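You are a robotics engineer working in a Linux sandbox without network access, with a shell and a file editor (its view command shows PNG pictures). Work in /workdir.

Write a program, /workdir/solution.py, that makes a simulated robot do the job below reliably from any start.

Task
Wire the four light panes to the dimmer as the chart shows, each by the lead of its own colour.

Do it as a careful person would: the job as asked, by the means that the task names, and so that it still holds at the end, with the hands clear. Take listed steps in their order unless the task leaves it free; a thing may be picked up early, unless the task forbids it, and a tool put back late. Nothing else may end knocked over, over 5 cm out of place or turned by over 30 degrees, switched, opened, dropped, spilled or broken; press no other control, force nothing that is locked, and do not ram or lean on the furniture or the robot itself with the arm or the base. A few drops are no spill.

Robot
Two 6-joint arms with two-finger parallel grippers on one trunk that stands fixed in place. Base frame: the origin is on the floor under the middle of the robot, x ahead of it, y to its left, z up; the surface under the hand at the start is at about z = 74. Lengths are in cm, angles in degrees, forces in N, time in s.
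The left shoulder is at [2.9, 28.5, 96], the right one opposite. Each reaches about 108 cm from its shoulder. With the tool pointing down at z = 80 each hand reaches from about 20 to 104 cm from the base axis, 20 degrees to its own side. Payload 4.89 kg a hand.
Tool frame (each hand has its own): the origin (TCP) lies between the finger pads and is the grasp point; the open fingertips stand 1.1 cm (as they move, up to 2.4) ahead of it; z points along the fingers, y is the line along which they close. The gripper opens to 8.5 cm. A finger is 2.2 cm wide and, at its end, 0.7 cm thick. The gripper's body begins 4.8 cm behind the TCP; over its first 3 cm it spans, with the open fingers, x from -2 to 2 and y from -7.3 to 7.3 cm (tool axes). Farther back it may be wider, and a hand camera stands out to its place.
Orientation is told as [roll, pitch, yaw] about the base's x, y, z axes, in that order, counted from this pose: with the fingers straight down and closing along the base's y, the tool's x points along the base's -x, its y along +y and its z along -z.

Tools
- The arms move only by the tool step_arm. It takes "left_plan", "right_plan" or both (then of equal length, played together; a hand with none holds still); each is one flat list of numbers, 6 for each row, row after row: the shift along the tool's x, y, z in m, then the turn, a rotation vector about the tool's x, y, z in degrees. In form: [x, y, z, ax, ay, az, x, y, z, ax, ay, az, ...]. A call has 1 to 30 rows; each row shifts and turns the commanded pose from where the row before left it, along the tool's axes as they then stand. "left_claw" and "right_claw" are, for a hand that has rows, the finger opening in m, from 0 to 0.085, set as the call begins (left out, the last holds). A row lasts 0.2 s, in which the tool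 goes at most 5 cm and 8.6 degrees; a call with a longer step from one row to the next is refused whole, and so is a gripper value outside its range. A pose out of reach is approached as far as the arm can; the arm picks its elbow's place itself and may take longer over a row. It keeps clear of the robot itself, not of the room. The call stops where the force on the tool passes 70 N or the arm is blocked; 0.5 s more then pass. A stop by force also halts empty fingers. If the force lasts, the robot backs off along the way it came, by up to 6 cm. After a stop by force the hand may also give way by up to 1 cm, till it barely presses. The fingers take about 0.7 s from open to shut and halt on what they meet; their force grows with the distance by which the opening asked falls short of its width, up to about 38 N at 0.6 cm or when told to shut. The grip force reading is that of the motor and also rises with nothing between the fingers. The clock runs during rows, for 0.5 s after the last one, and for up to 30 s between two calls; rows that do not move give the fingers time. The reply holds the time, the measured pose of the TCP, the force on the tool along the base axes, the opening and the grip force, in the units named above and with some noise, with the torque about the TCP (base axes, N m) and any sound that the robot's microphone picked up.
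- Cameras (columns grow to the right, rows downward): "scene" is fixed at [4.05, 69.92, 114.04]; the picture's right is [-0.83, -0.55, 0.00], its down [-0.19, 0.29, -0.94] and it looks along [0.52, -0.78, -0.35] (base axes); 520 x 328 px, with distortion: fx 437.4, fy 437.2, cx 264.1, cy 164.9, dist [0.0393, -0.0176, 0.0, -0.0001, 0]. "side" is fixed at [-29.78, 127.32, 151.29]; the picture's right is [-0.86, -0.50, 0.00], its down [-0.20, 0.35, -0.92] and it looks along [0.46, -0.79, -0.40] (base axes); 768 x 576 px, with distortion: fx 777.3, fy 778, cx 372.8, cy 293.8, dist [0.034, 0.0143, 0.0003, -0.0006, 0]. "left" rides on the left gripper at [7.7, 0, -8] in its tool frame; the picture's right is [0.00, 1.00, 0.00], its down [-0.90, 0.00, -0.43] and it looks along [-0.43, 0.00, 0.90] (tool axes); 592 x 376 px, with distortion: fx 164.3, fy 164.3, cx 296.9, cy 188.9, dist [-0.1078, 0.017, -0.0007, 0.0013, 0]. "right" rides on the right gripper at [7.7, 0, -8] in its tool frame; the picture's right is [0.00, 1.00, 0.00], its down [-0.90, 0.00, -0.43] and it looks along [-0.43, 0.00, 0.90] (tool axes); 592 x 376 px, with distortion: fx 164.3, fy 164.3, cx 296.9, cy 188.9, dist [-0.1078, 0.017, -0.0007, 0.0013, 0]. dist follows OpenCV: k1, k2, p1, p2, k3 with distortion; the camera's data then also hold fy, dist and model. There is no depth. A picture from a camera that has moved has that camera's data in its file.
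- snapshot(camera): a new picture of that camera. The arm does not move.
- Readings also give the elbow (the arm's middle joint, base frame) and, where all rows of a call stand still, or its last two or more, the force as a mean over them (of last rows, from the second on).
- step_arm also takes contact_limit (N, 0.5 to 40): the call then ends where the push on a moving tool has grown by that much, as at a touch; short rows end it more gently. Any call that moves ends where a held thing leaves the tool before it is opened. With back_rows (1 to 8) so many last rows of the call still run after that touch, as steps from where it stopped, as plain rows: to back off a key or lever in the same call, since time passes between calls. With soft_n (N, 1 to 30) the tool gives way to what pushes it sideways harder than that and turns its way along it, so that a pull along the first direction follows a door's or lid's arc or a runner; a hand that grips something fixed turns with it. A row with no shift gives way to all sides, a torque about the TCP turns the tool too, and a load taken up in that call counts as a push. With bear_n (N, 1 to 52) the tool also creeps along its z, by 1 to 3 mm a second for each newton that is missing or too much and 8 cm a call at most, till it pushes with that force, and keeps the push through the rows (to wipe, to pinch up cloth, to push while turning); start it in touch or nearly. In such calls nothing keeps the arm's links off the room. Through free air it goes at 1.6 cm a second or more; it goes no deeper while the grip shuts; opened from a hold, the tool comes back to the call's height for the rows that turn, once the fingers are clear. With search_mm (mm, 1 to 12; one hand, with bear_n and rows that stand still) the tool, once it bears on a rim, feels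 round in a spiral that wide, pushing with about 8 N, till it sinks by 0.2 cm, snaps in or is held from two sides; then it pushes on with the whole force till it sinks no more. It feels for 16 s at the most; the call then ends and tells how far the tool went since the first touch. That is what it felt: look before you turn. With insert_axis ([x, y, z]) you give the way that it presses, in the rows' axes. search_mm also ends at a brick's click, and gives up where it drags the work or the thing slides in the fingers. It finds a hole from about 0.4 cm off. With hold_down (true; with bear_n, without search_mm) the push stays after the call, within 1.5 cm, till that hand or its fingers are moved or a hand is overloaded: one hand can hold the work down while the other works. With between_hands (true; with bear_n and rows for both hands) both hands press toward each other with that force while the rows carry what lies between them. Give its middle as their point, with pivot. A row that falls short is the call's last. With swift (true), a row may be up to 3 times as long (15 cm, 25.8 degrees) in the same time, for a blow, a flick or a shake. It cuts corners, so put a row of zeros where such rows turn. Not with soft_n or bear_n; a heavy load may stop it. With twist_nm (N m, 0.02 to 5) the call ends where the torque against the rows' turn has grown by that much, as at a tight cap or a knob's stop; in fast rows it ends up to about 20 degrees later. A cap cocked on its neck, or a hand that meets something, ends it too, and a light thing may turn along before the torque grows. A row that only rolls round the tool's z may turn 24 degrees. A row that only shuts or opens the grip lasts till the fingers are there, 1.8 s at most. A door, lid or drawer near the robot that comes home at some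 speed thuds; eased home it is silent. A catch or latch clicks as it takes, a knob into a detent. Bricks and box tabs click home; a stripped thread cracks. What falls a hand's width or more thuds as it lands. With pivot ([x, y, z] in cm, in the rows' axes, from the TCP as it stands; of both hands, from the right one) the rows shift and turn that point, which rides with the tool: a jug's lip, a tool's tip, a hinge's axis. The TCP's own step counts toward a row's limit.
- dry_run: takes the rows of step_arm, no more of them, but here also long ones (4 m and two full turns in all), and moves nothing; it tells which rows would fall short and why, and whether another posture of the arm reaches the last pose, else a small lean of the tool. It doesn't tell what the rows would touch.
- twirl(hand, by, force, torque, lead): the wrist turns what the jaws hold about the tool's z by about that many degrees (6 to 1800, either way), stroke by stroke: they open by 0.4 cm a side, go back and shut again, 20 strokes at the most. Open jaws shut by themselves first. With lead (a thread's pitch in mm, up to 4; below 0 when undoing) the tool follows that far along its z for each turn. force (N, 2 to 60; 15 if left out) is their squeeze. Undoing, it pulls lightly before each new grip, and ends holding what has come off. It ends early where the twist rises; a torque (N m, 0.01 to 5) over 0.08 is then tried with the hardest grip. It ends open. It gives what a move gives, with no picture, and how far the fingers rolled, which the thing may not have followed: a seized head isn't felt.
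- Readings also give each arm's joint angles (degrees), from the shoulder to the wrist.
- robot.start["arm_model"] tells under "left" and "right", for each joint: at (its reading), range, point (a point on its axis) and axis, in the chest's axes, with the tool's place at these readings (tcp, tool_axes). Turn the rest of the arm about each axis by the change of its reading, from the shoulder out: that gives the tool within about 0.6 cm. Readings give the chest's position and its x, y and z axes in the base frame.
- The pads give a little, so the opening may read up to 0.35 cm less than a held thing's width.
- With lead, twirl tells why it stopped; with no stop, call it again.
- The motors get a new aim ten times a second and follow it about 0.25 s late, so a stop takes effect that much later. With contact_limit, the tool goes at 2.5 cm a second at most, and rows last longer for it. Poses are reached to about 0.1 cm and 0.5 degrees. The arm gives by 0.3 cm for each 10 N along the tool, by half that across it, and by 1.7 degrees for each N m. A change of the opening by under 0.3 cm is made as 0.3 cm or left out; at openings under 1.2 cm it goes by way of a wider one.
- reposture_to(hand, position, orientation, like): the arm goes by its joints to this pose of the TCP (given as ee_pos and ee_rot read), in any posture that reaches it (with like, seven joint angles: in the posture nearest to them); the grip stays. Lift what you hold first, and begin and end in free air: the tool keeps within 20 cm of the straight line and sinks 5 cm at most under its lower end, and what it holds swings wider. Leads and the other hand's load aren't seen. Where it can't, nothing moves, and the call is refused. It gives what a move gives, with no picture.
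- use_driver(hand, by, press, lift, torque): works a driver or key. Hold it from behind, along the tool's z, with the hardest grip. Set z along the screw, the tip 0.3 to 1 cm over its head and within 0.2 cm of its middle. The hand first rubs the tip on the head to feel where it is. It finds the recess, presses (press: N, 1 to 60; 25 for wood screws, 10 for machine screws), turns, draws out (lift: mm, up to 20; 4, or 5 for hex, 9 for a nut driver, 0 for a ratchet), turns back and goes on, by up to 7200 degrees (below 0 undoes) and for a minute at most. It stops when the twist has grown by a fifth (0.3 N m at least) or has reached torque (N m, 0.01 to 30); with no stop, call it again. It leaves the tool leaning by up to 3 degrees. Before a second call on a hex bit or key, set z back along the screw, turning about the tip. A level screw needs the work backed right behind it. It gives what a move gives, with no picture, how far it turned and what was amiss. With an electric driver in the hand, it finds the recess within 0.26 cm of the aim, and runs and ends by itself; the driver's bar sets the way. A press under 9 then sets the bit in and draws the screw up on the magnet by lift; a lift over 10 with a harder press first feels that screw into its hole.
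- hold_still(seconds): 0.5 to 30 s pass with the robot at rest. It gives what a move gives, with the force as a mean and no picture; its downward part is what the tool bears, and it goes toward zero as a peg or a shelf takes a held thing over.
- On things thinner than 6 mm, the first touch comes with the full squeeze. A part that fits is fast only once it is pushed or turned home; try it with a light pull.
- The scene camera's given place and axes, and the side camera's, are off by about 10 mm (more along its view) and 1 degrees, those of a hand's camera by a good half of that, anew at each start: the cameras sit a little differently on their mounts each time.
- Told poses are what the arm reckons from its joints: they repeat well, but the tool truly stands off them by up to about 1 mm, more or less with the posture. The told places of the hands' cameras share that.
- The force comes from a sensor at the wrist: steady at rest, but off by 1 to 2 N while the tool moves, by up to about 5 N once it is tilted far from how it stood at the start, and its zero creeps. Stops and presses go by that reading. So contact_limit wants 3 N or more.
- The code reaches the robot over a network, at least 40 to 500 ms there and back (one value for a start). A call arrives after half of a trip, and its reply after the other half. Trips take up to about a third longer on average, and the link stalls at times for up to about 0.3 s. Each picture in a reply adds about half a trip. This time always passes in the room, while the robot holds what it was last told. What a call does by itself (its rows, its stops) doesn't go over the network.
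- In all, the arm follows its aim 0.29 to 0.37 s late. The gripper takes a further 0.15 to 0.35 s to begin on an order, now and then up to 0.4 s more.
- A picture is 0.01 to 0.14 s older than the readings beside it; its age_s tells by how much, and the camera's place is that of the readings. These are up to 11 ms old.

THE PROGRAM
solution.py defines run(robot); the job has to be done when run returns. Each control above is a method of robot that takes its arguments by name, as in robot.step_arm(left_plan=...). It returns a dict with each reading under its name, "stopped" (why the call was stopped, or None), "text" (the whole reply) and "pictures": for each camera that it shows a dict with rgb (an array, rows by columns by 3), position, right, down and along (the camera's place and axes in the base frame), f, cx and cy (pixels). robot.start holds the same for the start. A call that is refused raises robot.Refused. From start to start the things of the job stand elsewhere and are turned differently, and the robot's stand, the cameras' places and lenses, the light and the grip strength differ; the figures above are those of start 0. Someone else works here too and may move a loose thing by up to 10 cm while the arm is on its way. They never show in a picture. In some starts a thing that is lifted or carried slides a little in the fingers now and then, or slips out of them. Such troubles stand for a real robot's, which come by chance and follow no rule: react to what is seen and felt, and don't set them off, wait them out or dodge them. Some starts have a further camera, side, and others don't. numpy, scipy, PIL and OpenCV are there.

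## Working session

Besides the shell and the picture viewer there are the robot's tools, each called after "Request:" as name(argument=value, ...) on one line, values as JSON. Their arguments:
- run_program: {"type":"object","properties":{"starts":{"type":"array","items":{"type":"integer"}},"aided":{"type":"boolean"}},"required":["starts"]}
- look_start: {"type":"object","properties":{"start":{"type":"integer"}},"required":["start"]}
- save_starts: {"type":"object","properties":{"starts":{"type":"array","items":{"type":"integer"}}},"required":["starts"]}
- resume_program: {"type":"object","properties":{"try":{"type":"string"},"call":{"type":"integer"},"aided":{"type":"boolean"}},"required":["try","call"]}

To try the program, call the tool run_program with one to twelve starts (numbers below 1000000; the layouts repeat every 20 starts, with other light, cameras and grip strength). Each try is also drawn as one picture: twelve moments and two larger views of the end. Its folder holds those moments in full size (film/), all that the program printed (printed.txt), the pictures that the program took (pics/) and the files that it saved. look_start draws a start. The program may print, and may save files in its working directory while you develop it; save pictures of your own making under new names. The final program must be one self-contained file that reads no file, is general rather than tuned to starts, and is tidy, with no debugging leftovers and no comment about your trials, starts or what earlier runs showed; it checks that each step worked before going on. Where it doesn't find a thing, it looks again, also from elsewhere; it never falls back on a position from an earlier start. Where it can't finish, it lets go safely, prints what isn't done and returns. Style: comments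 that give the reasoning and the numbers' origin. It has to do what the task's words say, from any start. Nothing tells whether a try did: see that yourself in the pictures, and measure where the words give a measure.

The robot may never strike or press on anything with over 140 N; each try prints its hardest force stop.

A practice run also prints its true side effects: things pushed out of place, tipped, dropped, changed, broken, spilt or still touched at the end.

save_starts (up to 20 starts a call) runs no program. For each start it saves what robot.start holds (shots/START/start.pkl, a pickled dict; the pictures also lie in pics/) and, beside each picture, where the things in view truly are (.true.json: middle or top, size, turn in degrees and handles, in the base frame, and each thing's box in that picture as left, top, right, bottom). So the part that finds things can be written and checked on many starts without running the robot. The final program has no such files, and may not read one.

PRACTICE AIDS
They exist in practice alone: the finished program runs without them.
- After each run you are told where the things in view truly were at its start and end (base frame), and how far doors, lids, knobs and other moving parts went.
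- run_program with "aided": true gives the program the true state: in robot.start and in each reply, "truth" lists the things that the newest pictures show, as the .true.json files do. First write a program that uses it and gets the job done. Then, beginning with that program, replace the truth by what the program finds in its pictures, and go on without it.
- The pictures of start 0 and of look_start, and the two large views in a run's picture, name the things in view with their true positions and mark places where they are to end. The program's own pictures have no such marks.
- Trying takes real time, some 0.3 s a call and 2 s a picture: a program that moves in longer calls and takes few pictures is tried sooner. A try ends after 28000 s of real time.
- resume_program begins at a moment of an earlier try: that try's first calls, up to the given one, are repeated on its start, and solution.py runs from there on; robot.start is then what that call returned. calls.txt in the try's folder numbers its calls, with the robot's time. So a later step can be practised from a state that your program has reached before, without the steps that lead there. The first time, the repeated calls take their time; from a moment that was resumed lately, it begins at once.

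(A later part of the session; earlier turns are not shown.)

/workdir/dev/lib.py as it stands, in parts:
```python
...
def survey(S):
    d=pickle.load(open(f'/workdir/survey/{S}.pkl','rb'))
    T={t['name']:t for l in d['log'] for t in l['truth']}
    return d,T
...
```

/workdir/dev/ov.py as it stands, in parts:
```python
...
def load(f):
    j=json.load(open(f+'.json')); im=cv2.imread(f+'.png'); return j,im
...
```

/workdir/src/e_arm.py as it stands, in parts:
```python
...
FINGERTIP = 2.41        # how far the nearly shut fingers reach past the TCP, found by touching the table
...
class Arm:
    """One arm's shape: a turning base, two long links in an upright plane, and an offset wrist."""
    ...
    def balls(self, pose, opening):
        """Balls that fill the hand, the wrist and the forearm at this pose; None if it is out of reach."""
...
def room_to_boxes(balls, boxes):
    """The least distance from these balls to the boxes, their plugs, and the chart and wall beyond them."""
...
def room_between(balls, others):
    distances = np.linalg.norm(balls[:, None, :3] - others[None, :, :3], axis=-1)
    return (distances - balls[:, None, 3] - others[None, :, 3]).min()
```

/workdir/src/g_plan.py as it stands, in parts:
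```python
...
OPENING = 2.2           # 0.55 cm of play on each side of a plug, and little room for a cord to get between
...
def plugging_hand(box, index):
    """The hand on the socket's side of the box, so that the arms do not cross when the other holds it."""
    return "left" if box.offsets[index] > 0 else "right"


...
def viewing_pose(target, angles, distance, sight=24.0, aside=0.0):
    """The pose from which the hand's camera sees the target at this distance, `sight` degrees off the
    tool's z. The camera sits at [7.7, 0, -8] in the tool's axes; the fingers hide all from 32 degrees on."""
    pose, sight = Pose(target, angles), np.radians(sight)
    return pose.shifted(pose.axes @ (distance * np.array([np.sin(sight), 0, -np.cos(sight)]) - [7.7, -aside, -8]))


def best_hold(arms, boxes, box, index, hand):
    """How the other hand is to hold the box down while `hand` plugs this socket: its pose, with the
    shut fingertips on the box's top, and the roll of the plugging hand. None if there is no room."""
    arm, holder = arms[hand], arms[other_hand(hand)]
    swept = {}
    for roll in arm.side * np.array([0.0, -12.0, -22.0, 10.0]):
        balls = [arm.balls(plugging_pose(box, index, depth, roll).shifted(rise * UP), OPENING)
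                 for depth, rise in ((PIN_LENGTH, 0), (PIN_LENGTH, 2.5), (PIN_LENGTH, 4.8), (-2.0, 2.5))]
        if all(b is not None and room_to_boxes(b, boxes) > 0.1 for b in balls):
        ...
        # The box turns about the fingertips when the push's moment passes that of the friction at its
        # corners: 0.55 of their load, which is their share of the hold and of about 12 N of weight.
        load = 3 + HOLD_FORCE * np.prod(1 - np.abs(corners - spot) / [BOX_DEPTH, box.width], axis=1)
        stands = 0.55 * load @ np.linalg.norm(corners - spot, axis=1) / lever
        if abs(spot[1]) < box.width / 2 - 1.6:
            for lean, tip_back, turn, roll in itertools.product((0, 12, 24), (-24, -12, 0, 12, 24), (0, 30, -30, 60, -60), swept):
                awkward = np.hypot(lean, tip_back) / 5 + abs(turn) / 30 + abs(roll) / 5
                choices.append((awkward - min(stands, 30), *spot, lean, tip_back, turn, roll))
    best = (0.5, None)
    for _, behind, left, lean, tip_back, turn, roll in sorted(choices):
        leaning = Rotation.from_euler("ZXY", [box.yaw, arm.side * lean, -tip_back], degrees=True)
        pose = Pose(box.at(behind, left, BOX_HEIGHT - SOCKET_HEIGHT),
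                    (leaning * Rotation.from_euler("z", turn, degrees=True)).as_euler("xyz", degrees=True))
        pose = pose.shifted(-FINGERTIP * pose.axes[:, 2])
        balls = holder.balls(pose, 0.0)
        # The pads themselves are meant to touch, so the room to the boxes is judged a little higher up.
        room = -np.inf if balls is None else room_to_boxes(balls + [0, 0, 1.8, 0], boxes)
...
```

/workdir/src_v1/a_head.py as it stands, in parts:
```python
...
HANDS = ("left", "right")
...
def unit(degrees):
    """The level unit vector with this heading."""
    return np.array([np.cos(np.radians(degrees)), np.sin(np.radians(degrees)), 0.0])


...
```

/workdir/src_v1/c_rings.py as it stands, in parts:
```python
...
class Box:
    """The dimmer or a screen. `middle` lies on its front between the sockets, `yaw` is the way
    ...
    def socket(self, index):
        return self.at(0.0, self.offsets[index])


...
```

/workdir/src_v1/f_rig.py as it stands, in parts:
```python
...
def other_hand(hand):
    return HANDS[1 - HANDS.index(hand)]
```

```bash
cd /workdir && cat src/b_view.py src/c_rings.py src/d_plugs.py
```

```text
# ---------------------------------------------------------------- pictures

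class Camera:
    """What is learnt about a hand camera: the error of its told mount (shift and turn in its own
    axes), and the colour in which it sees the bare table."""

    def __init__(self):
        self.mount = np.zeros(6)
        self.white = None


class View:
    """One picture of a hand camera."""

    FREE_ROWS = 200     # the gripper fills the picture from about here down

    def __init__(self, picture, camera):
        self.picture, self.camera = picture, camera
        self.axes = np.array([picture["right"], picture["down"], picture["along"]], float)
        self.told_place = np.array(picture["position"], float)
        self.rgb = np.asarray(picture["rgb"], np.float32)
        self._features = {}
        if camera.white is None:
            camera.white = self.table_colour()

    @property
    def place(self):
        return self.told_place + self.camera.mount[:3] @ self.axes

    def project(self, points):
        """Pixels (column, row) of points; those behind or far beside the lens get -1000."""
        mount = self.camera.mount
        turn = Rotation.from_rotvec(mount[3:], degrees=True).as_matrix()
        q = ((points - self.told_place) @ self.axes.T - mount[:3]) @ turn
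        depth = np.maximum(q[..., 2], 0.5)
        x, y = q[..., 0] / depth, q[..., 1] / depth
        k1, k2, p1, p2, k3 = self.picture["dist"]
        r2 = x * x + y * y
        gain = 1 + r2 * (k1 + r2 * (k2 + r2 * k3))
        column = self.picture["f"] * (x * gain + 2 * p1 * x * y + p2 * (r2 + 2 * x * x)) + self.picture["cx"]
        row = self.picture["fy"] * (y * gain + p1 * (r2 + 2 * y * y) + 2 * p2 * x * y) + self.picture["cy"]
        return np.where(((q[..., 2] > 0.5) & (r2 < 7))[..., None], np.stack([column, row], -1), -1000.0)

    def shows(self, pixels, rows=FREE_ROWS):
        return ((pixels[..., 0] > 1) & (pixels[..., 0] < self.rgb.shape[1] - 2)
                & (pixels[..., 1] > 1) & (pixels[..., 1] < rows))

    @staticmethod
    def sample(image, pixels):
        """The image's values at a two-dimensional array of pixels."""
        return cv2.remap(image, pixels.astype(np.float32), None, cv2.INTER_LINEAR)

    def table_colour(self):
        """Dividing by this cancels the camera's brightness and cast. A camera's first picture is mostly
        bare table, so the median of the lighter half leaves out leads, boxes and shadows."""
        x, y = np.meshgrid(np.arange(26.0, 56.0, 0.7), np.arange(-36.0, 36.0, 0.7))
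        pixels = self.project(np.stack([x, y, np.full_like(x, TABLE_Z)], -1))
        seen = self.sample(self.rgb, pixels)[self.shows(pixels)]
        light = seen.sum(1)
        return np.median(seen[light >= np.median(light)], axis=0)

    def chroma(self):
        """Each pixel's chroma as a complex number whose angle is the hue; shade leaves it unchanged."""
        if "chroma" not in self._features:
            r, g, b = np.moveaxis(self.rgb / self.camera.white, -1, 0)
            total = r + g + b + 0.1     # the 0.1 keeps the grain of black areas from counting as colour
            self._features["chroma"] = ((r - g) + 1.155j * ((r + g) / 2 - b)) / total
        return self._features["chroma"]

    def feature(self, kind):
        """How much each pixel is of this kind ("white" or a colour): about 0 for no, 1 for yes."""
        if kind not in self._features:
            if kind == "white":
                image = (self.rgb / self.camera.white).mean(-1)
            else:
                hue, usual = COLOURS[kind]
                chroma = self.chroma() * np.exp(-1j * np.radians(hue))
                # Red and amber are only 32 degrees apart, so their share falls to nothing 22 degrees off.
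                strict = 2.5 if kind in ("red", "amber") else 1.0
                image = np.clip((chroma.real - strict * np.maximum(np.abs(chroma.imag) - 0.015, 0)) / usual, 0, 1.2)
            self._features[kind] = image.astype(np.float32)
        return self._features[kind]


# ---------------------------------------------------------------- the dimmer and the screens

CLEAR_BOX = 0.3     # a box in plain view scores 0.4 to 0.85 in the search, anything else under 0.3


class Box:
    """The dimmer or a screen. `middle` lies on its front between the sockets, `yaw` is the way
    in which plugs go in, and `kinds` are its rings from the robot's left to its right."""

    def __init__(self, kinds, middle, yaw):
        self.kinds, self.middle, self.yaw = kinds, np.array(middle, float), yaw
        self.is_dimmer = len(kinds) == 4
        self.width = DIMMER_WIDTH if self.is_dimmer else SCREEN_WIDTH
        pitch = DIMMER_PITCH if self.is_dimmer else SCREEN_PITCH
        self.offsets = pitch * ((len(kinds) - 1) / 2 - np.arange(len(kinds)))
        self.plugged = {}       # socket index -> colour of the plug in it

    def at(self, behind, left, up=0.0):
        """A point told from the middle of the front."""
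        return self.middle + behind * unit(self.yaw) + left * unit(self.yaw + 90) + up * UP

    def socket(self, index):
        return self.at(0.0, self.offsets[index])


def ring_radii(kind):
    """A ring's inner and outer radius."""
    return (0.55, 0.85) if kind == "white" else (0.55, 1.05)


def ring_image(view, kind):
    """An image in which rings of this kind stand out from the front that they are printed on."""
    if kind == "white":
        return view.feature(kind)
    # The wood is of nearly the hue of red and amber, so a soft measure of likeness is used here.
    hue, usual = COLOURS[kind]
    chroma = view.chroma() * np.exp(-1j * np.radians(hue))
    return ((chroma.real - np.abs(chroma.imag)) / usual).astype(np.float32)


def socket_map(view, kind, plug, xs, ys):
    """For each place (x, y) at the sockets' height: how clearly a socket that faces the robot shows
    there, by its ring or, if `plug` names a colour, by the plug in it."""
    x, y = np.meshgrid(xs, ys, indexing="ij")
    centres = np.stack([x, y, np.full_like(x, TABLE_Z + SOCKET_HEIGHT)], -1)
    # Over a ring's width the projection is as good as linear.
    middle = view.project(centres)
    across = view.project(centres + [0.0, 1.0, 0.0]) - middle
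    upward = view.project(centres + UP) - middle
    if plug:
        body = [view.sample(view.feature(plug), view.project(centres - [out, 0.0, 0.0]) + aside * across)
                for out, aside in itertools.product((0.6, 1.3, 2.0), (-0.3, 0.3))]
        clear = 0.4 * np.sort(body, axis=0)[1]      # 0.4 is a usual ring's contrast
    else:
        image = ring_image(view, kind)
        inner, outer = ring_radii(kind)
        contrasts = []
        for angle in np.radians(np.arange(0, 360, 30)):
            spoke = np.cos(angle) * across + np.sin(angle) * upward
            on, inside, outside = (view.sample(image, middle + radius * spoke)
                                   for radius in ((inner + outer) / 2, 0.3 * inner, outer + 0.4))
            contrasts.append(on - np.maximum(inside, outside))
        clear = np.sort(contrasts, axis=0)[2:6].mean(0)     # a cord may hide a spoke or two
    whole = view.shows(middle + 1.3 * upward, View.FREE_ROWS + 10) & view.shows(middle - 1.3 * upward)
    return np.where(whole, np.maximum(clear, 0), 0).astype(np.float32)


def match_ring(view, kind, centre, yaw, reach):
    """The pixel of the empty ring within `reach` of `centre`, or None."""
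    step = 0.04
    inner, outer = ring_radii(kind)
    half = int((outer + 0.35) / step)
    radius = step * np.hypot(*np.mgrid[-half:half + 1, -half:half + 1])
    pixel = np.linalg.norm(centre - view.place) / view.picture["f"]
    template = cv2.GaussianBlur(((radius > inner) & (radius < outer)).astype(np.float32), (0, 0), 0.7 * pixel / step)
    n = half + int(reach / step)
    down, aside = step * np.mgrid[-n:n + 1, -n:n + 1]
    pixels = view.project(centre + aside[..., None] * unit(yaw + 90) - down[..., None] * UP)
    fit = cv2.matchTemplate(view.sample(ring_image(view, kind), pixels), template, cv2.TM_CCOEFF_NORMED)
    i, j = np.unravel_index(np.argmax(fit), fit.shape)
    whole = view.shows(pixels[i:i + 2 * half + 1:half, j:j + 2 * half + 1:half], View.FREE_ROWS + 15).all()
    if fit[i, j] < 0.7 or not whole or not (0 < i < len(fit) - 1 and 0 < j < len(fit) - 1):
        return None
    di, dj = ((a - c) / (2 * (a - 2 * b + c)) for a, b, c in (fit[i - 1:i + 2, j], fit[i, j - 1:j + 2]))
    return view.project(centre + step * ((j + dj + half - n) * unit(yaw + 90) - (i + di + half - n) * UP))


def search_box(view, kinds, plugged=None, near=None, maps=None):
    """The best fitting pose of a box with these rings and plugs, as (score, Box). With `near`, a point,
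    only 13 cm round it are searched: nobody moves a thing by more than 10. `maps` keeps the work done."""
    dx, dy = 0.25, 0.12     # the view is less sharp in depth
    xs, ys = np.arange(38.0, 78.0, dx), np.arange(-52.0, 52.0, dy)
    maps = {} if maps is None else maps
    box = Box(kinds, [0, 0, TABLE_Z + SOCKET_HEIGHT], 0.0)
    keys = [(kind, (plugged or {}).get(index)) for index, kind in enumerate(kinds)]
    for key in set(keys) - set(maps):
        # The root evens out strong and faint rings; widening the peaks allows for the camera's error.
        maps[key] = cv2.GaussianBlur(cv2.dilate(np.sqrt(socket_map(view, *key, xs, ys)), np.ones((3, 5))), (0, 0), 1.0)
    allowed = 1.0 if near is None else np.hypot(xs[:, None] - near[0], ys[None, :] - near[1]) < 13
    best = (0.0, None)
    for yaw, scale in itertools.product(np.arange(-44, 45, 2.0), (0.94, 1.0, 1.06)):
        shifted = []
        for key, offset in zip(keys, box.offsets):
            x, y, _ = scale * offset * unit(yaw + 90)
            shift = np.float32([[1, 0, -y / dy], [0, 1, -x / dx]])
            shifted.append(cv2.warpAffine(maps[key], shift, (len(ys), len(xs)), flags=cv2.INTER_NEAREST))
        score = (0.7 * np.min(shifted, axis=0) + 0.3 * np.mean(shifted, axis=0)) * allowed
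        i, j = np.unravel_index(np.argmax(score), score.shape)
        if score[i, j] > best[0]:
            best = (float(score[i, j]), Box(kinds, [xs[i], ys[j], box.middle[2]], float(yaw)))
    return best


def find_boxes(views):
    """The dimmer and the two screens, whichever colours share a screen; None if one is not seen clearly."""
    maps = [{} for _ in views]

    def best_of(orders):
        return max((search_box(view, kinds, maps=done) for kinds in orders for view, done in zip(views, maps)),
                   key=lambda found: found[0])

    screens = {pair: best_of([pair, pair[::-1]]) for pair in itertools.combinations(COLOURS, 2)}
    choices = [[screens[a], screens[b]] for a, b in itertools.combinations(screens, 2) if not set(a) & set(b)]
    found = [best_of([("white",) * 4])] + max(choices, key=lambda two: two[0][0] + two[1][0])
    return [box for _, box in found] if min(score for score, _ in found) > CLEAR_BOX else None


def sight_rings(views, boxes, reach):
    """All the empty rings that these views show near their expected places: (view, box, index, pixel)."""
    sightings = []
    for view, box in itertools.product(views, boxes):
        for index, kind in enumerate(box.kinds):
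            to_camera = view.place - box.socket(index)
            distance = np.linalg.norm(to_camera)
            # Rings that are far off or seen at a glancing angle are only a few pixels across.
            if index not in box.plugged and distance < 45 and -to_camera @ unit(box.yaw) > 0.4 * distance:
                pixel = match_ring(view, kind, box.socket(index), box.yaw, reach)
                if pixel is not None:
                    sightings.append((view, box, index, pixel))
    return sightings


def adjust(sightings, boxes, mounts=(), yaw_doubt=20.0):
    """Fit the boxes' poses, and these camera mounts, to the sightings. Gives the misses in pixels."""
    def place(values):
        for k, box in enumerate(boxes):
            box.middle, box.yaw = values[4 * k:4 * k + 3].copy(), values[4 * k + 3]
        for k, mount in enumerate(mounts):
            mount[:] = values[4 * len(boxes) + 6 * k:][:6]

    def misses():
        return np.array([view.project(box.socket(index)) - pixel for view, box, index, pixel in sightings])

    def residuals(values):
        place(values)
        miss = misses() / 0.3       # rings are matched to about 0.3 pixels; outliers count for less
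        miss /= (1 + (miss ** 2).sum(1, keepdims=True) / 9) ** 0.25
        return np.concatenate([miss.ravel(), (values - expected) / doubt])

    start = np.concatenate([[*box.middle, box.yaw] for box in boxes] + list(mounts))
    expected = np.concatenate([[*box.middle[:2], TABLE_Z + SOCKET_HEIGHT, box.yaw] for box in boxes]
                              + [np.zeros(6)] * len(mounts))
    doubt = np.array([5.0, 5.0, 0.07, yaw_doubt] * len(boxes) + [0.6] * 6 * len(mounts))
    place(least_squares(residuals, start, x_scale=doubt).x)
    return np.linalg.norm(misses(), axis=1)


# ---------------------------------------------------------------- plugs and the chart

CLEAR_PLUG = 0.77   # a plug in plain view fits its outline by over 0.87, a brass nut by under 0.74


class Plug:
    """A loose plug: the middle of its body, and the heading of its pin."""

    def __init__(self, colour, middle, heading, score):
        self.colour, self.middle, self.heading, self.score = colour, middle, heading, score


def plug_outline(view, middle, heading, step):
    """A plug's coloured parts as this camera sees them, laid into the level plane through its axis."""
    along, aside = np.meshgrid(np.arange(-3.0, 2.61, step), np.arange(-1.3, 1.31, step), indexing="ij")
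    sight = view.place - middle
    slant_along, slant_aside = sight @ unit(heading) / sight[2], sight @ unit(heading + 90) / sight[2]
    outline = np.zeros(along.shape, np.float32)
    rear = -BODY_LENGTH / 2
    for start, end, radius in ((rear, -rear, PLUG_RADIUS), (rear - RELIEF_LENGTH, rear, 0.3), (-9.0, rear, 0.15)):
        # The sight line is within `radius` of the axis between the heights mid - half and mid + half.
        k = 1 + slant_aside ** 2
        mid, half = -aside * slant_aside / k, np.sqrt(np.maximum(radius ** 2 * k - aside ** 2, 0)) / k
        at, spread = along + mid * slant_along, half * abs(slant_along)
        outline[(half > 0) & (at + spread > start) & (at - spread < end)] = 1
    pixel = np.linalg.norm(sight) / view.picture["f"]
    return cv2.GaussianBlur(outline, (0, 0), 0.8 * pixel / step)


def fit_plug(view, colour, middle, headings, reach, step=0.1):
    """The plug that best explains the picture within `reach` of `middle`, with one of these headings."""
    best = Plug(colour, middle, 0.0, 0.0)
    n = int(round(reach / step))
    for heading in headings:
        outline = plug_outline(view, middle, heading, step)
        along, aside = np.meshgrid(-3.0 + step * np.arange(-n, outline.shape[0] + n),
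                                   -1.3 + step * np.arange(-n, outline.shape[1] + n), indexing="ij")
        pixels = view.project(middle + along[..., None] * unit(heading) + aside[..., None] * unit(heading + 90))
        patch = view.sample(view.feature(colour), pixels)
        # The shape has to agree, and there must be about a plug's worth of colour; a cord has a third of it.
        amount = cv2.matchTemplate(patch, outline, cv2.TM_CCORR) / (outline ** 2).sum()
        fit = cv2.matchTemplate(patch, outline, cv2.TM_CCOEFF_NORMED) * np.minimum(amount / 0.45, 1)
        i, j = np.unravel_index(np.argmax(fit), fit.shape)
        if fit[i, j] > best.score:
            place = middle + step * ((i - n) * unit(heading) + (j - n) * unit(heading + 90))
            best = Plug(colour, place, wrap(heading), float(fit[i, j]))
    return best


def hidden_by_boxes(view, points, boxes):
    """Which of these points near the table lie in or behind a box or a seated plug, as the camera sees it."""
    hidden = np.zeros(points.shape[:-1], bool)
    sight = view.place - points
    sight = sight / sight[..., 2:]
    for box in boxes:
        blocks = [(-0.1, BOX_DEPTH + 25, 0.0, box.width / 2, height) for height in (0.0, 2.0, 4.0, 6.0)]
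        blocks += [(-BODY_LENGTH - RELIEF_LENGTH, 0.0, box.offsets[index], 0.8, SOCKET_HEIGHT - PLUG_RADIUS)
                   for index in box.plugged]
        for front, back, left, half_width, height in blocks:
            local = points + height * sight - box.at(0.0, left)
            behind, aside = local @ unit(box.yaw), local @ unit(box.yaw + 90)
            hidden |= (behind > front) & (behind < back) & (np.abs(aside) < half_width)
    return hidden


def find_plugs(view, colour, boxes):
    """All that may be a loose plug of this colour, as far from the camera as a plug is some pixels wide."""
    step = 0.15
    x, y = np.meshgrid(*(np.arange(c - 36, c + 36, step) for c in view.place[:2]), indexing="ij")
    points = np.stack([x, y, np.full_like(x, TABLE_Z + PLUG_RADIUS)], -1)
    pixels = view.project(points)
    usable = view.shows(pixels, View.FREE_ROWS + 15) & ~hidden_by_boxes(view, points, boxes)
    # Blurring by a plug's radius leaves a plug much stronger than a cord.
    thick = cv2.GaussianBlur(view.sample(view.feature(colour), pixels) * usable, (0, 0), PLUG_RADIUS / step)
    peaks = np.argwhere((thick == cv2.dilate(thick, np.ones((11, 11)))) & (thick > max(0.2, 0.55 * thick.max())))
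    plugs = []
    for i, j in sorted(peaks, key=lambda peak: -thick[tuple(peak)])[:8]:
        plug = fit_plug(view, colour, points[i, j], np.arange(0, 360, 12), 0.9)
        plug = fit_plug(view, colour, plug.middle, plug.heading + np.arange(-9, 10, 1.5), 0.25, 0.05)
        if plug.score > 0.6:
            plugs.append(plug)
    return distinct(plugs)


def distinct(plugs):
    """The plugs by falling score, without the weaker of two at one place."""
    kept = []
    for plug in sorted(plugs, key=lambda p: -p.score):
        if all(np.linalg.norm(plug.middle - other.middle) > 1.3 for other in kept):
            kept.append(plug)
    return kept


def loose_plugs(views, colour, boxes):
    """The plugs of this colour that lie on the table, the clearest first. A cord that hangs near a camera
    may look as thick as a plug, but another camera then sees nothing at that place on the table."""
    plugs = []
    for view in views:
        for plug in find_plugs(view, colour, boxes):
            fits = [fit_plug(other, colour, plug.middle, [plug.heading], 0.5) for other in views
                    if other.shows(other.project(plug.middle)) and not hidden_by_boxes(other, plug.middle, boxes)]
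            if fits:
                middle, score = np.mean([fit.middle for fit in fits], axis=0), np.mean([fit.score for fit in fits])
                plugs.append(Plug(colour, middle, plug.heading, score))
    return distinct(plugs)


def plug_in_socket(views, box, index, colour):
    """Whether all these pictures show a plug of this colour in the socket, be it home or part way in."""
    # From 1.5 to 2.5 cm in front of the socket there is the plug's body in either case.
    points = np.array([[box.at(-out, box.offsets[index] + aside) for out in (1.5, 2.0, 2.5)] for aside in (-0.3, 0, 0.3)])
    # A plug there gives over 0.47, the wood behind an empty socket under 0.35.
    return min(np.median(view.sample(view.feature(colour), view.project(points))) for view in views) > 0.42


class Cords:
    """The cords within `reach` of `centre`, but for a plug's own end, as two maps: those on the table and
    those above it. A point in space holds a cord only if all the pictures show that colour there."""

    STEP = 0.15

    def __init__(self, views, boxes, plug, centre, reach):
        self.corner = centre[:2] - reach
        span = np.arange(0, 2 * reach, self.STEP)
        heights = np.arange(0.15, SOCKET_HEIGHT + 0.3, 0.3)     # no cord hangs higher than the sockets
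        z, x, y = np.meshgrid(TABLE_Z + heights, self.corner[0] + span, self.corner[1] + span, indexing="ij")
        points = np.stack([x, y, z], -1).reshape(-1, len(span), 3)
        filled = {colour: np.ones(points.shape[:2], bool) for colour in COLOURS}
        witnesses = np.zeros(points.shape[:2], int)
        for view in views:
            pixels, sight = view.project(points), view.place - points
            # A picture tells nothing where a box is in the line of sight: the wood passes for red or amber.
            behind = points - sight * (points[..., 2:] - TABLE_Z) / sight[..., 2:]
            tells = view.shows(pixels) & ~hidden_by_boxes(view, behind, boxes)
            witnesses += tells
            across = np.cross(sight, unit(plug.heading))
            own = np.abs(((points - plug.middle) * across).sum(-1)) < (PLUG_RADIUS + 0.4) * np.linalg.norm(across, axis=-1)
            for colour in COLOURS:
                # Widening the cords by a pixel allows for the cameras' errors.
                seen = view.sample(cv2.dilate(view.feature(colour), np.ones((2, 2))), pixels + 0.5) > 0.22
                if abs(wrap(COLOURS[colour][0] - COLOURS[plug.colour][0])) < 45:    # a plug's rim may take a near hue
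                    seen &= ~own
                filled[colour] &= seen | ~tells
        filled = np.any(list(filled.values()), axis=0).reshape(z.shape)
        witnesses = witnesses.reshape(z.shape)
        self.low = (filled & (witnesses > 0))[0]
        # One picture alone cannot tell heights; and seen from two, a cord on the table blurs up to about 1 cm.
        self.high = (filled & (witnesses > 1))[heights > 1.0].any(0)

    def under(self, place, yaw, half_length, half_width):
        """About how many cm of cord lie on the table in this rectangle, and how many hang over it."""
        along, aside = np.meshgrid(np.arange(-half_length, half_length, 0.1), np.arange(-half_width, half_width, 0.1))
        points = place[:2] + along[..., None] * unit(yaw)[:2] + aside[..., None] * unit(yaw + 90)[:2]
        i, j = np.clip(np.round((points - self.corner) / self.STEP).astype(int), 0, len(self.low) - 1).T
        return [cells[i, j].sum() * 0.1 ** 2 / 0.6 for cells in (self.low, self.high)]     # a cord maps 0.6 cm wide


def read_chart(view, dimmer):
    """The colours for the dimmer's sockets 1 to 4, or None. The chart's rows name these sockets in
    turn, and each has a patch of its colour: four patches in an evenly spaced column."""
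    step = 0.15
    up, left = np.meshgrid(np.arange(38.0, -4.0, -step), np.arange(36.0, -36.0, -step), indexing="ij")
    # The chart stands some 24 cm behind the dimmer's front; the limits below allow for a third more or less.
    pixels = view.project(dimmer.middle + np.stack([np.full_like(up, 24.0), left, up], -1))
    patches = []
    for colour in COLOURS:
        mask = ((view.sample(view.feature(colour), pixels) > 0.45) & view.shows(pixels)).astype(np.uint8)
        _, _, stats, centres = cv2.connectedComponentsWithStats(cv2.morphologyEx(mask, cv2.MORPH_OPEN, np.ones((9, 9))))
        patches.append([(colour, step * centre) for size, centre in zip(step * stats[1:, 2:4], centres[1:])
                        if size.max() < 5.0])
    best = (0.7, None)
    for column in itertools.product(*(found[:8] for found in patches)):
        column = sorted(column, key=lambda patch: patch[1][1])
        steps = np.diff([centre for _, centre in column], axis=0)
        drift, pitch = steps.mean(0)
        unevenness = np.abs(steps - steps.mean(0)).max()
        if 2.5 < pitch < 7.0 and abs(drift) < pitch / 2 and unevenness < best[0]:
            best = (unevenness, [colour for colour, _ in column])
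    return best[1]
```

```bash
cd /workdir && cat dev/lib.py dev/t6.py dev/rp.py dev/dbg.py dev/mk.sh dev/ctx.sh dev/tile.py dev/t7.py
```

```text
import glob,pickle,numpy as np,cv2,time,sys
src=''.join(open(f).read() for f in sorted(glob.glob('/workdir/src/[a-x]_*.py')))
exec(compile(src,'sol','exec'))
def survey(S):
    d=pickle.load(open(f'/workdir/survey/{S}.pkl','rb'))
    T={t['name']:t for l in d['log'] for t in l['truth']}
    return d,T
def true_box(t):
    yaw=(t['yaw']%180)-90
    return np.array(t['centre'])[:2]-4.5*unit(yaw)[:2],yaw
NAMES={'dimmer':('white',)*4,'green and amber screen':('green','amber'),'red and blue screen':('red','blue')}
from lib import *
C=pickle.load(open('cal.pkl','rb'))
for S in range(20):
    d,T=survey(S); M,bs=C[S]; boxes=[Box(*b) for b in bs]; t0=time.time()
    arms={h:Arm(h,d['start']) for h in HANDS}; s=f'{S:2d}'
    for b in boxes:
        for i in range(len(b.kinds)):
            ps=best_hold(arms,boxes,b,i,plugging_hand(b,i))
            if not ps: s+=' NONE'; continue
            p,roll=ps; tip=p.place+FINGERTIP*p.axes[:,2]-b.socket(i)
            s+=f' {tip@unit(b.yaw):.0f}:{abs(tip@unit(b.yaw+90)):.0f}/{p.angles[0]:.0f},{p.angles[1]:.0f},{p.angles[2]-b.yaw:.0f}'+(f'R{roll:.0f}' if roll else '')
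    cams={h:Camera() for h in HANDS}
    for h in HANDS: cams[h].mount[:]=M[h]
    V=[View(l['pic'],cams[l['hand']]) for l in d['log'][:2]]
    s+=f' {time.time()-t0:.1f}|'
    for c,v,h in (('red',V[0],'left'),('amber',V[0],'right'),('green',V[1],'left'),('blue',V[1],'right')):
        for p in find_plugs(v,c,boxes,[42,0],35)[:2]:
            g=square_grasp(arms,boxes,v,p,h)
            if g is None:
                g=rough_grasp(arms,boxes,v,p); s+=f' {c[0]}R({g.hand[0]},{wrap(g.pose.angles[2]-p.heading):.0f},{g.pose.angles[1]:.0f},{np.linalg.norm((g.pose.place-p.middle)[:2]):.1f},{g.cost:.1f})' if g else ' NOGRASP'
            elif g.cost>0.05: s+=f' {c[0]}{g.cost:.1f}'
    print(s,round(time.time()-t0,1))
# rebuilds calibrated views of a run from its pictures
exec(open('/workdir/dev/lib.py').read())
import json,os,re
def pic(f):
    j=json.load(open(f[:-4]+'.json')); j['rgb']=cv2.imread(f)[...,::-1].copy(); return j
def load_run(run):
    fs=[f for f in sorted(glob.glob(f'/workdir/runs/{run}/pics/*.png')) if not os.path.basename(f).startswith('000') and ('left' in f or 'right' in f)]
    calls=[int(m.group(1)) for m in re.finditer(r'#(\d+) snap',open(f'/workdir/runs/{run}/log.txt').read())]
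    assert len(calls)==len(fs),(len(calls),len(fs))
    cams={h:Camera() for h in HANDS}
    V=[View(pic(f),cams['left' if 'left' in f else 'right']) for f in fs]
    for v,c,f in zip(V,calls,fs): v.call=c; v.file=f
    L=open(f'/workdir/runs/{run}/log.txt').read()
    n=len(re.findall(r'#\d+ snap',L[:L.index('< calibrate True')]))
    boxes=find_boxes(V[2:4]); 
    for reach in (2.0,.6): adjust(sight_rings(V[2:n],boxes,reach),boxes,[c.mount for c in cams.values()])
    # look_overs
    out=[]
    for m in re.finditer(r'#(\d+) snap left\n  #\d+ snap right\n((?:< follow_box.*\n){3})(?:.*\n){2}  #(\d+) snap left',L):
        a,b=int(m.group(1)),int(m.group(3)); bs=[]
        for bx,l in zip(boxes,m.group(2).splitlines()):
            g=re.search(r'Box\((\w+) \[(.*?)\] (\S+) \[(.*)\]',l); k=[x for x in boxes if x.kinds[0]==g.group(1)][0]
            B=Box(k.kinds,eval(g.group(2)),float(g.group(3)))
            for i in eval('['+g.group(4)+']'): B.plugged[i]=['red','green','blue','amber'][i] if B.is_dimmer else B.kinds[i]
            bs.append(B)
        out.append(([v for v in V if v.call in (a,a+1,b,b+1)],bs))
    return out

# ======== dev overlay (never part of the final program)
import time as _time, pickle as _pickle
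_f=lambda a,n=2:'['+','.join(f'{v:.{n}f}' for v in np.ravel(a))+']'
_LOG=open('log.txt','w')
def log(*a): print(*a,file=_LOG,flush=True)
class _Spy:
    def __init__(s,r): s.r=r; s.start=r.start; s.Refused=r.Refused; s.n=0; s.truth=[]; s.t0=_time.time()
    def snapshot(s,**k):
        x=s.r.snapshot(**k); s.n+=1; s.truth=x.get('truth',[]); log(f'  #{s.n} snap',k['camera']); return x
    def step_arm(s,**k):
        x=s.r.step_arm(**k); s.n+=1
        hs=[h for h in HANDS if h+'_plan' in k]
        o={a.replace('contact_limit','cl'):(np.round(b,3).tolist() if not isinstance(b,bool) else b) for a,b in k.items() if 'plan' not in a}
        extra=[l for l in x['text'].splitlines() if l.startswith('heard') or ':' not in l]
        log(f"  #{s.n} t{x['t']:.0f}/{_time.time()-s.t0:.0f}",*[f"{h[0].upper()} {len(k[h+'_plan'])//6}r {_f(x[h+'_ee_pos'])} {_f(x[h+'_ee_rot'],1)} F{_f(x[h+'_contact_force'],1)} g{x[h+'_finger_gap']}" for h in hs],o or '',('STOP '+x['stopped'].replace('stopped in row','row').replace('the force on the tool changed by as much as was asked','limit').split(';')[0][:90]) if x['stopped'] else '',*extra)
        return x
    def __getattr__(s,a): return getattr(s.r,a)
def _d(x):
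    if isinstance(x,Grasp): return f"Grasp({x.hand} {x.plug.colour} {_f(x.plug.middle[:2])} h{x.plug.heading:.0f} s{x.plug.score:.2f} to={(x.socket[0].kinds[0],x.socket[1]) if x.socket else None} {_f(x.pose.place)} {_f(x.pose.angles,0)} o{x.opening:.1f})"
    if isinstance(x,Box): return f"Box({x.kinds[0]} {_f(x.middle)} {x.yaw:.1f} {list(x.plugged)})"
    if isinstance(x,Pose): return f"{_f(x.place)}{_f(x.angles,0)}"
    if isinstance(x,(tuple,list)): return '('+' '.join(map(_d,x))+')'
    if isinstance(x,View): return 'V'
    if isinstance(x,Plug): return f'Plug({x.colour} {_f(x.middle)} h{x.heading:.0f} s{x.score:.2f})'
    if isinstance(x,float): return f'{x:.2f}'
    return str(x)
def _trace(name):
    f=getattr(Job,name,None)
    if f is None: return
    def g(self,*a,**k):
        if name not in ('follow_box','pairings','aim','choose','carry'): log('>',name,_d(a))
        try: r=f(self,*a,**k)
        except Trouble as e:
            log('! TROUBLE in',name,':',e)
            if not getattr(e,'told',0): e.told=1; print(f'#{self.robot.n} {name}: {e}'.replace('stopped in row','row').replace('the force on the tool changed by as much as was asked','limit').split(';')[0][:100])
            raise
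        if name=='pairings':
            r=list(r)
            if r: log('<',name,_d([(p,s[0].kinds[0],s[1]) for p,s in r]))
        elif r is not None or name=='choose': log('<',name,_d(r),_d(a[0]) if name in('follow_box',) else '')
        return r
    setattr(Job,name,g)
for _n in 'calibrate follow_box choose take hold_box find_hole push_home press_again plug_in put_down aim pairings carry look_over'.split(): _trace(_n)
_run=run
def run(robot):
    spy=_Spy(robot)
    _run(spy)
    print('calls',spy.n,'real',round(_time.time()-spy.t0))
#!/bin/bash
# mk.sh [extra files]: builds solution.py from src, with dev files appended
cd /workdir; cat src/[a-x]_*.py "$@" > solution.py; python -m py_compile solution.py
#!/bin/bash
# ctx.sh run call [before] [after]
f=runs/$1/log.txt; n=$(grep -n "^  #$2 " $f | head -1 | cut -d: -f1); b=${3:-6}; a=${4:-2}
sed -n "$((n-b>1?n-b:1)),$((n+a))p" $f | sed -e 's/stopped in row/row/; s/the force on the tool changed by as much as was asked.\{0,8\}/limit/; s/contact_limit/cl/; s/0.022000000000000002/.022/' | cut -c1-210; echo
import sys, cv2, numpy as np
# tile.py out cols scale files...
out=sys.argv[1]; cols=int(sys.argv[2]); sc=float(sys.argv[3])
ims=[cv2.imread(f) for f in sys.argv[4:]]
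ims=[cv2.resize(i,None,fx=sc,fy=sc,interpolation=cv2.INTER_CUBIC if sc>1 else cv2.INTER_AREA) for i in ims]
h=max(i.shape[0] for i in ims); w=max(i.shape[1] for i in ims)
M=np.zeros(((len(ims)+cols-1)//cols*h,cols*w,3),np.uint8)
for k,(i,f) in enumerate(zip(ims,sys.argv[4:])):
    cv2.putText(i,f.split('/')[-1],(3,12),0,0.45,(0,255,255),1)
    M[k//cols*h:k//cols*h+i.shape[0],k%cols*w:k%cols*w+i.shape[1]]=i
cv2.imwrite(out,M)
exec(open('/workdir/dev/rp.py').read())
res=[];tiles=[]
for run in sys.argv[1:]:
    seen=[]
    for views,boxes in load_run(run):
        for B in boxes:
            for i in range(len(B.kinds)):
                c=['red','green','blue','amber'][i] if B.is_dimmer else B.kinds[i]
                res.append((i in B.plugged,plug_in_socket(views[2:],B,i,c),plug_in_socket(views,B,i,c)))
        if not any(B.plugged for B in boxes): continue
        for c in COLOURS:
            for p in distinct([p for v in views[2:] for p in find_plugs(v,c,boxes,v.place,36) if p.score>CLEAR_PLUG]):
                t=time.time(); C=Cords(views,boxes,p,7.0); t=time.time()-t
                u=C.under(p.middle+.25*unit(p.heading),p.heading,1.9,1.9)
                near=C.under(p.middle,p.heading,2.5,3.2)
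                key=(c,*np.round(p.middle[:2]),round(u[0]),round(u[1]))
                if sum(near)<1 or key in seen: continue
                seen.append(key)
                v=min(views[2:],key=lambda v:np.linalg.norm(v.place-p.middle))
                sp=np.arange(0,14,.05); X,Y=np.meshgrid(C.corner[0]+sp,C.corner[1]+sp,indexing='ij')
                im=v.sample(v.rgb,v.project(np.stack([X,Y,np.full_like(X,74.3)],-1)))[...,::-1].clip(0,255).astype(np.uint8).copy()
                for M,col in ((C.low,(0,0,0)),(C.high,(255,0,255))):
                    cs,_=cv2.findContours(cv2.resize(M.astype(np.uint8),None,fx=3,fy=3,interpolation=cv2.INTER_NEAREST),cv2.RETR_LIST,cv2.CHAIN_APPROX_NONE); cv2.drawContours(im,cs,-1,col,1)
                R=np.array([(p.middle+(.25+a)*unit(p.heading)+b*unit(p.heading+90))[:2] for a,b in((-1.9,-1.9),(1.9,-1.9),(1.9,1.9),(-1.9,1.9))])
                cv2.polylines(im,[((R-C.corner)/.05)[:,::-1].astype(np.int32)],True,(255,255,255),1)
                cv2.putText(im,f'{run[-1]}#{v.call} lo{u[0]:.1f} hi{u[1]:.1f} {t:.1f}s',(3,14),0,.5,(0,0,0),1); tiles.append(im)
res=np.array(res)
for d in (0,1): x=res[res[:,0]==d]; print(d,len(x),x[:,1].min().round(2),x[:,1].max().round(2),x[:,2].min().round(2),x[:,2].max().round(2))
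print(len(tiles)); tiles=tiles[:30]; tiles+=[tiles[0]*0]*(-len(tiles)%6)
cv2.imwrite('/tmp/a.png',np.vstack([np.hstack(tiles[i:i+6]) for i in range(0,len(tiles),6)]))
```

```bash
cd /workdir/dev && cat > t6.py <<'E'
from lib import *
C=pickle.load(open('cal.pkl','rb'))
for S in range(20):
    d,T=survey(S); M,bs=C[S]; boxes=[Box(*b) for b in bs]; t0=time.time()
    arms={h:Arm(h,d['start']) for h in HANDS}; s=f'{S:2d}'
    order=['red','green','blue','amber']
    for b in boxes:
        for i in range(len(b.kinds)):
            # worst case: all other sockets plugged
            for bb in boxes: bb.plugged={k:'red' for k in range(len(bb.kinds)) if not(bb is b and k==i)}
            hand=plugging_hand(b,i)
            ps=best_hold(arms,boxes,b,i,hand)
            if not ps: s+=' NONE'; continue
            p,roll=ps; tip=p.place+FINGERTIP*p.axes[:,2]-b.socket(i)
            s+=f' {tip@unit(b.yaw):.0f}:{abs(tip@unit(b.yaw+90)):.0f}/{p.angles[0]:.0f},{p.angles[1]:.0f},{p.angles[2]-b.yaw:.0f}'+(f'R{roll:.0f}' if roll else '')
            hb=arms[other_hand(hand)].balls(p,0.0)
            for dist,other in ((26,None),(19.5,hb)):
                n=[]
                for aside in arms[hand].side*np.array([2.5,-2.5,6]):
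                    for k,(pitch,turn) in enumerate(itertools.product((-30,-20,-42),(0,25,-25))):
                        q=viewing_pose(b.socket(i),[0,pitch,b.yaw+turn],dist,aside=aside)
                        B=arms[hand].balls(q,OPENING)
                        if B is not None and room_to_boxes(B,boxes)>.8 and (other is None or room_between(B,other)-.3>.8): n.append(k); break
                    else: n.append('-')
                if n!=[0,0,0]: s+=f'[{dist:.0f}:'+''.join(map(str,n))+']'
    for bb in boxes: bb.plugged={}
    print(s,round(time.time()-t0,1),flush=True)
E
python t6.py
```

```text
 0 4:10/0,0,0R-12[20:020] 3:9/33,-7,-37R-12[20:080] 4:8/-12,0,-0R12[20:010] 4:10/0,0,0R12[20:010] 3:10/-8,-33,57 2:10/8,-33,-57 3:10/-8,-33,57 2:10/8,-33,-57 5.9
 1 4:10/0,0,-0R-12[20:020] 2:10/-1,-27,28R-12[20:020] 3:9/-11,-32,-22R12[20:010] 4:10/-12,0,-0 2:10/-8,-33,57 3:10/8,-33,-57 3:10/-8,-33,57 2:10/8,-33,-57 7.7
 2 5:10/12,0,0 5:8/12,0,0R-12[20:020] 4:5/-24,-11,5R12[20:010] 5:10/0,0,-0R12[20:010] 2:10/-8,-33,57 3:10/8,-33,-57 2:10/-8,-33,57 3:10/8,-33,-57 5.1
 3 4:10/0,0,0R-12[20:020] 4:9/11,-32,22R-12 2:9/-11,-32,-22R12[20:010] 4:10/0,0,0R12[20:010] 2:10/-8,-33,57 2:10/8,-33,-57 2:10/-8,-33,57 3:10/8,-33,-57 7.8
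 4 4:10/0,0,0R-12[20:020] 5:5/24,0,0R-12[20:020] 2:9/-11,-32,-22R12[20:010] 5:10/0,0,0R12[20:010] 2:10/-8,-33,57 3:10/8,-33,-57 2:10/-8,-33,57 3:10/8,-33,-57 5.7
 5 4:10/0,0,0R-12[20:020] 4:10/-10,-6,61R-12 4:8/-12,0,-0R12[20:010] 4:10/-12,0,-0 2:10/-8,-33,57 3:10/8,-33,-57 2:10/-8,-33,57 3:10/8,-33,-57 5.2
 6 4:10/0,0,0R-12[20:020] 4:8/12,0,-0R-12[20:020] 3:9/-11,-32,-22R12[20:010] 4:10/0,0,0R12[20:010] 2:10/-8,-33,57 2:10/8,-33,-57 2:10/-8,-33,57 3:10/8,-33,-57 5.2
 7 4:10/0,0,0R-12[20:020] 4:4/24,0,0R-12[20:020] 5:5/-24,0,0R12[20:010] 4:10/-12,0,0 3:10/-8,-33,57 3:10/8,-33,-57 2:10/-8,-33,57 2:10/8,-33,-57[26:201][20:001] 5.7
 8 4:10/0,0,0R-12[20:020] 5:8/12,0,0R-12[20:020] 4:8/-12,0,0R12[20:010] 5:10/0,0,0R12[20:010] 2:10/-8,-33,57 2:10/8,-33,-57 3:10/-8,-33,57 3:10/8,-33,-57 3.4
 9 5:10/0,0,0R-12[20:020] NONE 2:9/-11,-32,-22R12[20:010] 4:10/-12,0,-0 2:10/-8,-33,57 3:10/8,-33,-57 2:10/-8,-33,57 3:10/8,-33,-57 6.6
10 4:10/0,0,0R-12[20:020] 4:8/12,0,-0R-12[20:020] 5:8/-12,0,-0R12[20:010] 5:10/0,0,0R12[20:010] 3:10/-8,-33,57 3:10/8,-33,-57 2:10/-8,-33,57 3:10/8,-33,-57 3.4
11 4:10/0,0,0R-12[20:020] 5:8/12,0,0R-12[20:020] 3:9/-11,-32,-22R12[20:010] 4:10/0,0,0R12[20:010] 2:10/-8,-33,57 2:10/8,-33,-57 2:10/-8,-33,57 3:10/8,-33,-57[26:002][20:002] 5.0
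12 4:10/0,0,0R-12[20:020] 4:8/12,0,0R-12[20:020] 5:8/-12,0,0R12[20:010] 5:10/0,0,0R12[20:010] 2:10/-8,-33,57 2:10/8,-33,-57 3:10/-8,-33,57 2:10/8,-33,-57 3.5
13 4:10/0,0,0R-12[20:020] 5:8/12,0,0R-12[20:020] 3:9/-11,-32,-22R12[20:010] 5:10/0,0,0R12[20:010] 2:10/-8,-33,57 3:10/8,-33,-57 3:10/-8,-33,57 2:10/8,-33,-57 5.1
14 5:10/0,0,0R-12[20:020] 5:4/24,0,0R-12[20:020] 5:8/-12,0,0R12[20:010] 5:10/-12,0,0 2:10/-8,-33,57 2:10/8,-33,-57 2:10/-8,-33,57 3:10/8,-33,-57 5.0
15 4:10/0,0,0R-12[20:020] 2:9/33,-7,-37R-12[20:080] 3:9/-12,0,0R12[20:010] 4:10/0,0,0R12[20:010] 2:10/-8,-33,57[26:001] 3:10/8,-33,-57 2:10/-8,-33,57 2:10/8,-33,-57 5.4
16 4:10/0,0,0R-12[20:020] NONE 4:9/-12,-12,3R12[20:010] 5:10/-12,0,0 3:10/-8,-33,57 3:10/8,-33,-57 3:10/-8,-33,57 3:10/8,-33,-57 5.2
17 4:10/0,0,-0R-12[20:020] 3:9/6,-10,59R-12 4:8/-12,0,-0R12[20:010] 5:10/0,0,-0R12[20:010] 3:10/-8,-33,57 2:10/8,-33,-57 2:10/-8,-33,57 3:10/8,-33,-57 4.6
18 5:10/12,0,0 5:8/12,0,0R-12[20:020] 4:4/-24,0,0R12[20:010] 4:10/0,0,0R12[20:010] 2:10/-8,-33,57 2:10/8,-33,-57 3:10/-8,-33,57 2:10/8,-33,-57 5.0
19 4:10/0,0,0R-12[20:020] 3:9/33,-7,-37R-12[20:080] 4:9/-26,-22,10R12 4:10/0,0,0R12[20:010] 3:10/-8,-33,57 2:10/8,-33,-57 2:10/-8,-33,57 2:10/8,-33,-57 6.4
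```

```bash
cd /workdir/dev && cat > t8.py <<'E'
from lib import *
C=pickle.load(open('cal.pkl','rb'))
import inspect
s=open('/workdir/src/g_plan.py').read()
s=s[s.index('def best_hold'):].replace('best = (0.5, None)','best = (-9, None)').replace('return best[1]','return best,list(swept)')
exec(s)
for S in range(20):
    d,T=survey(S); M,bs=C[S]; boxes=[Box(*b) for b in bs]; t0=time.time()
    arms={h:Arm(h,d['start']) for h in HANDS}; s=f'{S:2d} {boxes[0].middle.round(0)} {boxes[0].yaw:.0f}'
    b=boxes[0]
    for i in (1,2):
      for full in (0,1):
        for bb in boxes: bb.plugged={k:'red' for k in range(len(bb.kinds)) if full and not(bb is b and k==i)}
        hand=plugging_hand(b,i)
        (room,ps),sw=best_hold(arms,boxes,b,i,hand)
        p,roll=ps; tip=p.place+FINGERTIP*p.axes[:,2]-b.socket(i)
        s+=f' | {room:.2f} {tip@unit(b.yaw):.0f}:{abs(tip@unit(b.yaw+90)):.0f}/{p.angles[0]:.0f},{p.angles[1]:.0f},{p.angles[2]-b.yaw:.0f}R{roll:.0f} n{len(sw)}'
    print(s,flush=True)
E
python t8.py
```

```text
 0 [60. -0. 78.] -1 | 1.19 3:9/33,-7,-37R-12 n3 | 1.19 3:9/33,-7,-37R-12 n3 | 1.71 4:8/-12,0,-0R12 n3 | 1.71 4:8/-12,0,-0R12 n3
 1 [55. -0. 78.] 1 | 0.87 2:10/-1,-27,28R-12 n3 | 0.87 2:10/-1,-27,28R-12 n3 | 1.28 3:9/-11,-32,-22R12 n3 | 1.28 3:9/-11,-32,-22R12 n3
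 2 [53.  1. 78.] -2 | 1.71 5:8/12,0,0R-12 n3 | 1.71 5:8/12,0,0R-12 n3 | 0.74 4:5/-24,-11,5R12 n3 | 0.74 4:5/-24,-11,5R12 n3
 3 [54. -0. 78.] -2 | 1.14 4:9/11,-32,22R-12 n3 | 1.14 4:9/11,-32,22R-12 n3 | 1.19 2:9/-11,-32,-22R12 n3 | 1.19 2:9/-11,-32,-22R12 n3
 4 [56.  0. 78.] 3 | 1.61 5:5/24,0,0R-12 n3 | 1.61 5:5/24,0,0R-12 n3 | 1.28 2:9/-11,-32,-22R12 n3 | 1.28 2:9/-11,-32,-22R12 n3
 5 [56.  0. 78.] 0 | 0.87 4:10/-10,-6,61R-12 n3 | 0.87 4:10/-10,-6,61R-12 n3 | 1.71 4:8/-12,0,-0R12 n3 | 1.71 4:8/-12,0,-0R12 n3
 6 [58.  1. 78.] -5 | 1.71 4:8/12,0,-0R-12 n3 | 1.71 4:8/12,0,-0R-12 n3 | 0.96 3:9/-11,-32,-22R12 n3 | 0.96 3:9/-11,-32,-22R12 n3
 7 [55. -1. 78.] -5 | 0.51 4:4/24,0,0R-12 n3 | 0.51 4:4/24,0,0R-12 n3 | 1.17 5:5/-24,0,0R12 n3 | 1.17 5:5/-24,0,0R12 n3
 8 [55.  1. 78.] -11 | 1.57 5:8/12,0,0R-12 n3 | 1.57 5:8/12,0,0R-12 n3 | 1.15 4:8/-12,0,0R12 n3 | 1.15 4:8/-12,0,0R12 n3
 9 [55. -0. 78.] -1 | 0.48 6:6/5,-16,28R-12 n3 | 0.48 6:6/5,-16,28R-12 n3 | 1.28 2:9/-11,-32,-22R12 n3 | 1.28 2:9/-11,-32,-22R12 n3
10 [55. -1. 78.] 5 | 1.71 4:8/12,0,-0R-12 n3 | 1.71 4:8/12,0,-0R-12 n3 | 1.71 5:8/-12,0,-0R12 n3 | 1.71 5:8/-12,0,-0R12 n3
11 [55. -5. 78.] 1 | 1.71 5:8/12,0,0R-12 n3 | 1.71 5:8/12,0,0R-12 n3 | 1.28 3:9/-11,-32,-22R12 n3 | 1.28 3:9/-11,-32,-22R12 n3
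12 [54.  1. 78.] -6 | 1.71 4:8/12,0,0R-12 n3 | 1.71 4:8/12,0,0R-12 n3 | 1.71 5:8/-12,0,0R12 n3 | 1.71 5:8/-12,0,0R12 n3
13 [ 55. -10.  78.] -3 | 1.28 5:8/12,0,0R-12 n3 | 1.28 5:8/12,0,0R-12 n3 | 1.28 3:9/-11,-32,-22R12 n3 | 1.28 3:9/-11,-32,-22R12 n3
14 [60. -0. 78.] 3 | 0.51 5:4/24,0,0R-12 n3 | 0.51 5:4/24,0,0R-12 n3 | 1.65 5:8/-12,0,0R12 n3 | 1.65 5:8/-12,0,0R12 n3
15 [54.  0. 78.] -0 | 1.19 2:9/33,-7,-37R-12 n3 | 1.19 2:9/33,-7,-37R-12 n3 | 1.13 3:9/-12,0,0R12 n3 | 1.13 3:9/-12,0,0R12 n3
16 [59.  1. 78.] 3 | 0.49 5:4/24,0,-0R-12 n3 | 0.49 5:4/24,0,-0R-12 n3 | 1.31 4:9/-12,-12,3R12 n3 | 1.31 4:9/-12,-12,3R12 n3
17 [55.  0. 78.] -11 | 1.12 3:9/6,-10,59R-12 n3 | 1.12 3:9/6,-10,59R-12 n3 | 1.71 4:8/-12,0,-0R12 n3 | 1.71 4:8/-12,0,-0R12 n3
18 [55.  1. 78.] -10 | 1.59 5:8/12,0,0R-12 n3 | 1.59 5:8/12,0,0R-12 n3 | 0.51 4:4/-24,0,0R12 n3 | 0.51 4:4/-24,0,0R12 n3
19 [54. -6. 78.] 6 | 1.19 3:9/33,-7,-37R-12 n3 | 1.19 3:9/33,-7,-37R-12 n3 | 1.23 4:9/-26,-22,10R12 n3 | 1.23 4:9/-26,-22,10R12 n3
```

```bash
cd /workdir && ls shots/9 shots/9/pics runs/006_start9 runs/011_start0 runs/011_start0/film | head -80; cd dev; python - <<'E'
from lib import *
C=pickle.load(open('cal.pkl','rb'))
for S in (9,16,7,14,18,2):
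    M,bs=C[S]; print(S,[(b[0][0],np.round(b[1],1).tolist(),round(b[2])) for b in bs])
E
```

```text
runs/006_start9:
calls.txt
film
film.png
pics
printed.txt
solution.py
survey.pkl

runs/011_start0:
calls.txt
film
film.png
log.txt
pics
printed.txt
solution.py

runs/011_start0/film:
00_0s.png
01_30s.png
02_67s.png
03_99s.png
04_143s.png
05_182s.png
06_268s.png
07_339s.png
08_470s.png
09_594s.png
10_797s.png
11_872s.png

shots/9:
pics
start.pkl

shots/9/pics:
000_left.json
000_left.png
000_left.true.json
000_right.json
000_right.png
000_right.true.json
000_scene.json
000_scene.png
000_scene.true.json
000_side.json
000_side.png
000_side.true.json
9 [('white', [55.2, -0.3, 78.2], -1), ('green', [55.1, 23.5, 78.3], -3), ('red', [51.8, -23.8, 78.2], 7)]
16 [('white', [58.8, 0.9, 78.3], 3), ('green', [60.5, 23.5, 78.3], 4), ('red', [56.2, -22.8, 78.2], 10)]
7 [('white', [54.8, -0.6, 78.3], -5), ('green', [52.4, 22.0, 78.5], 11), ('red', [48.6, -23.6, 78.3], -1)]
14 [('white', [60.2, -0.3, 78.3], 3), ('green', [60.7, 23.6, 78.3], 2), ('red', [55.7, -23.5, 78.3], 4)]
18 [('white', [55.0, 0.9, 78.2], -10), ('green', [54.2, 25.3, 78.3], -13), ('red', [52.1, -23.1, 78.2], -9)]
2 [('white', [53.0, 0.7, 78.3], -2), ('green', [51.5, 25.5, 78.3], -10), ('red', [56.5, -24.1, 78.2], 0)]
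```

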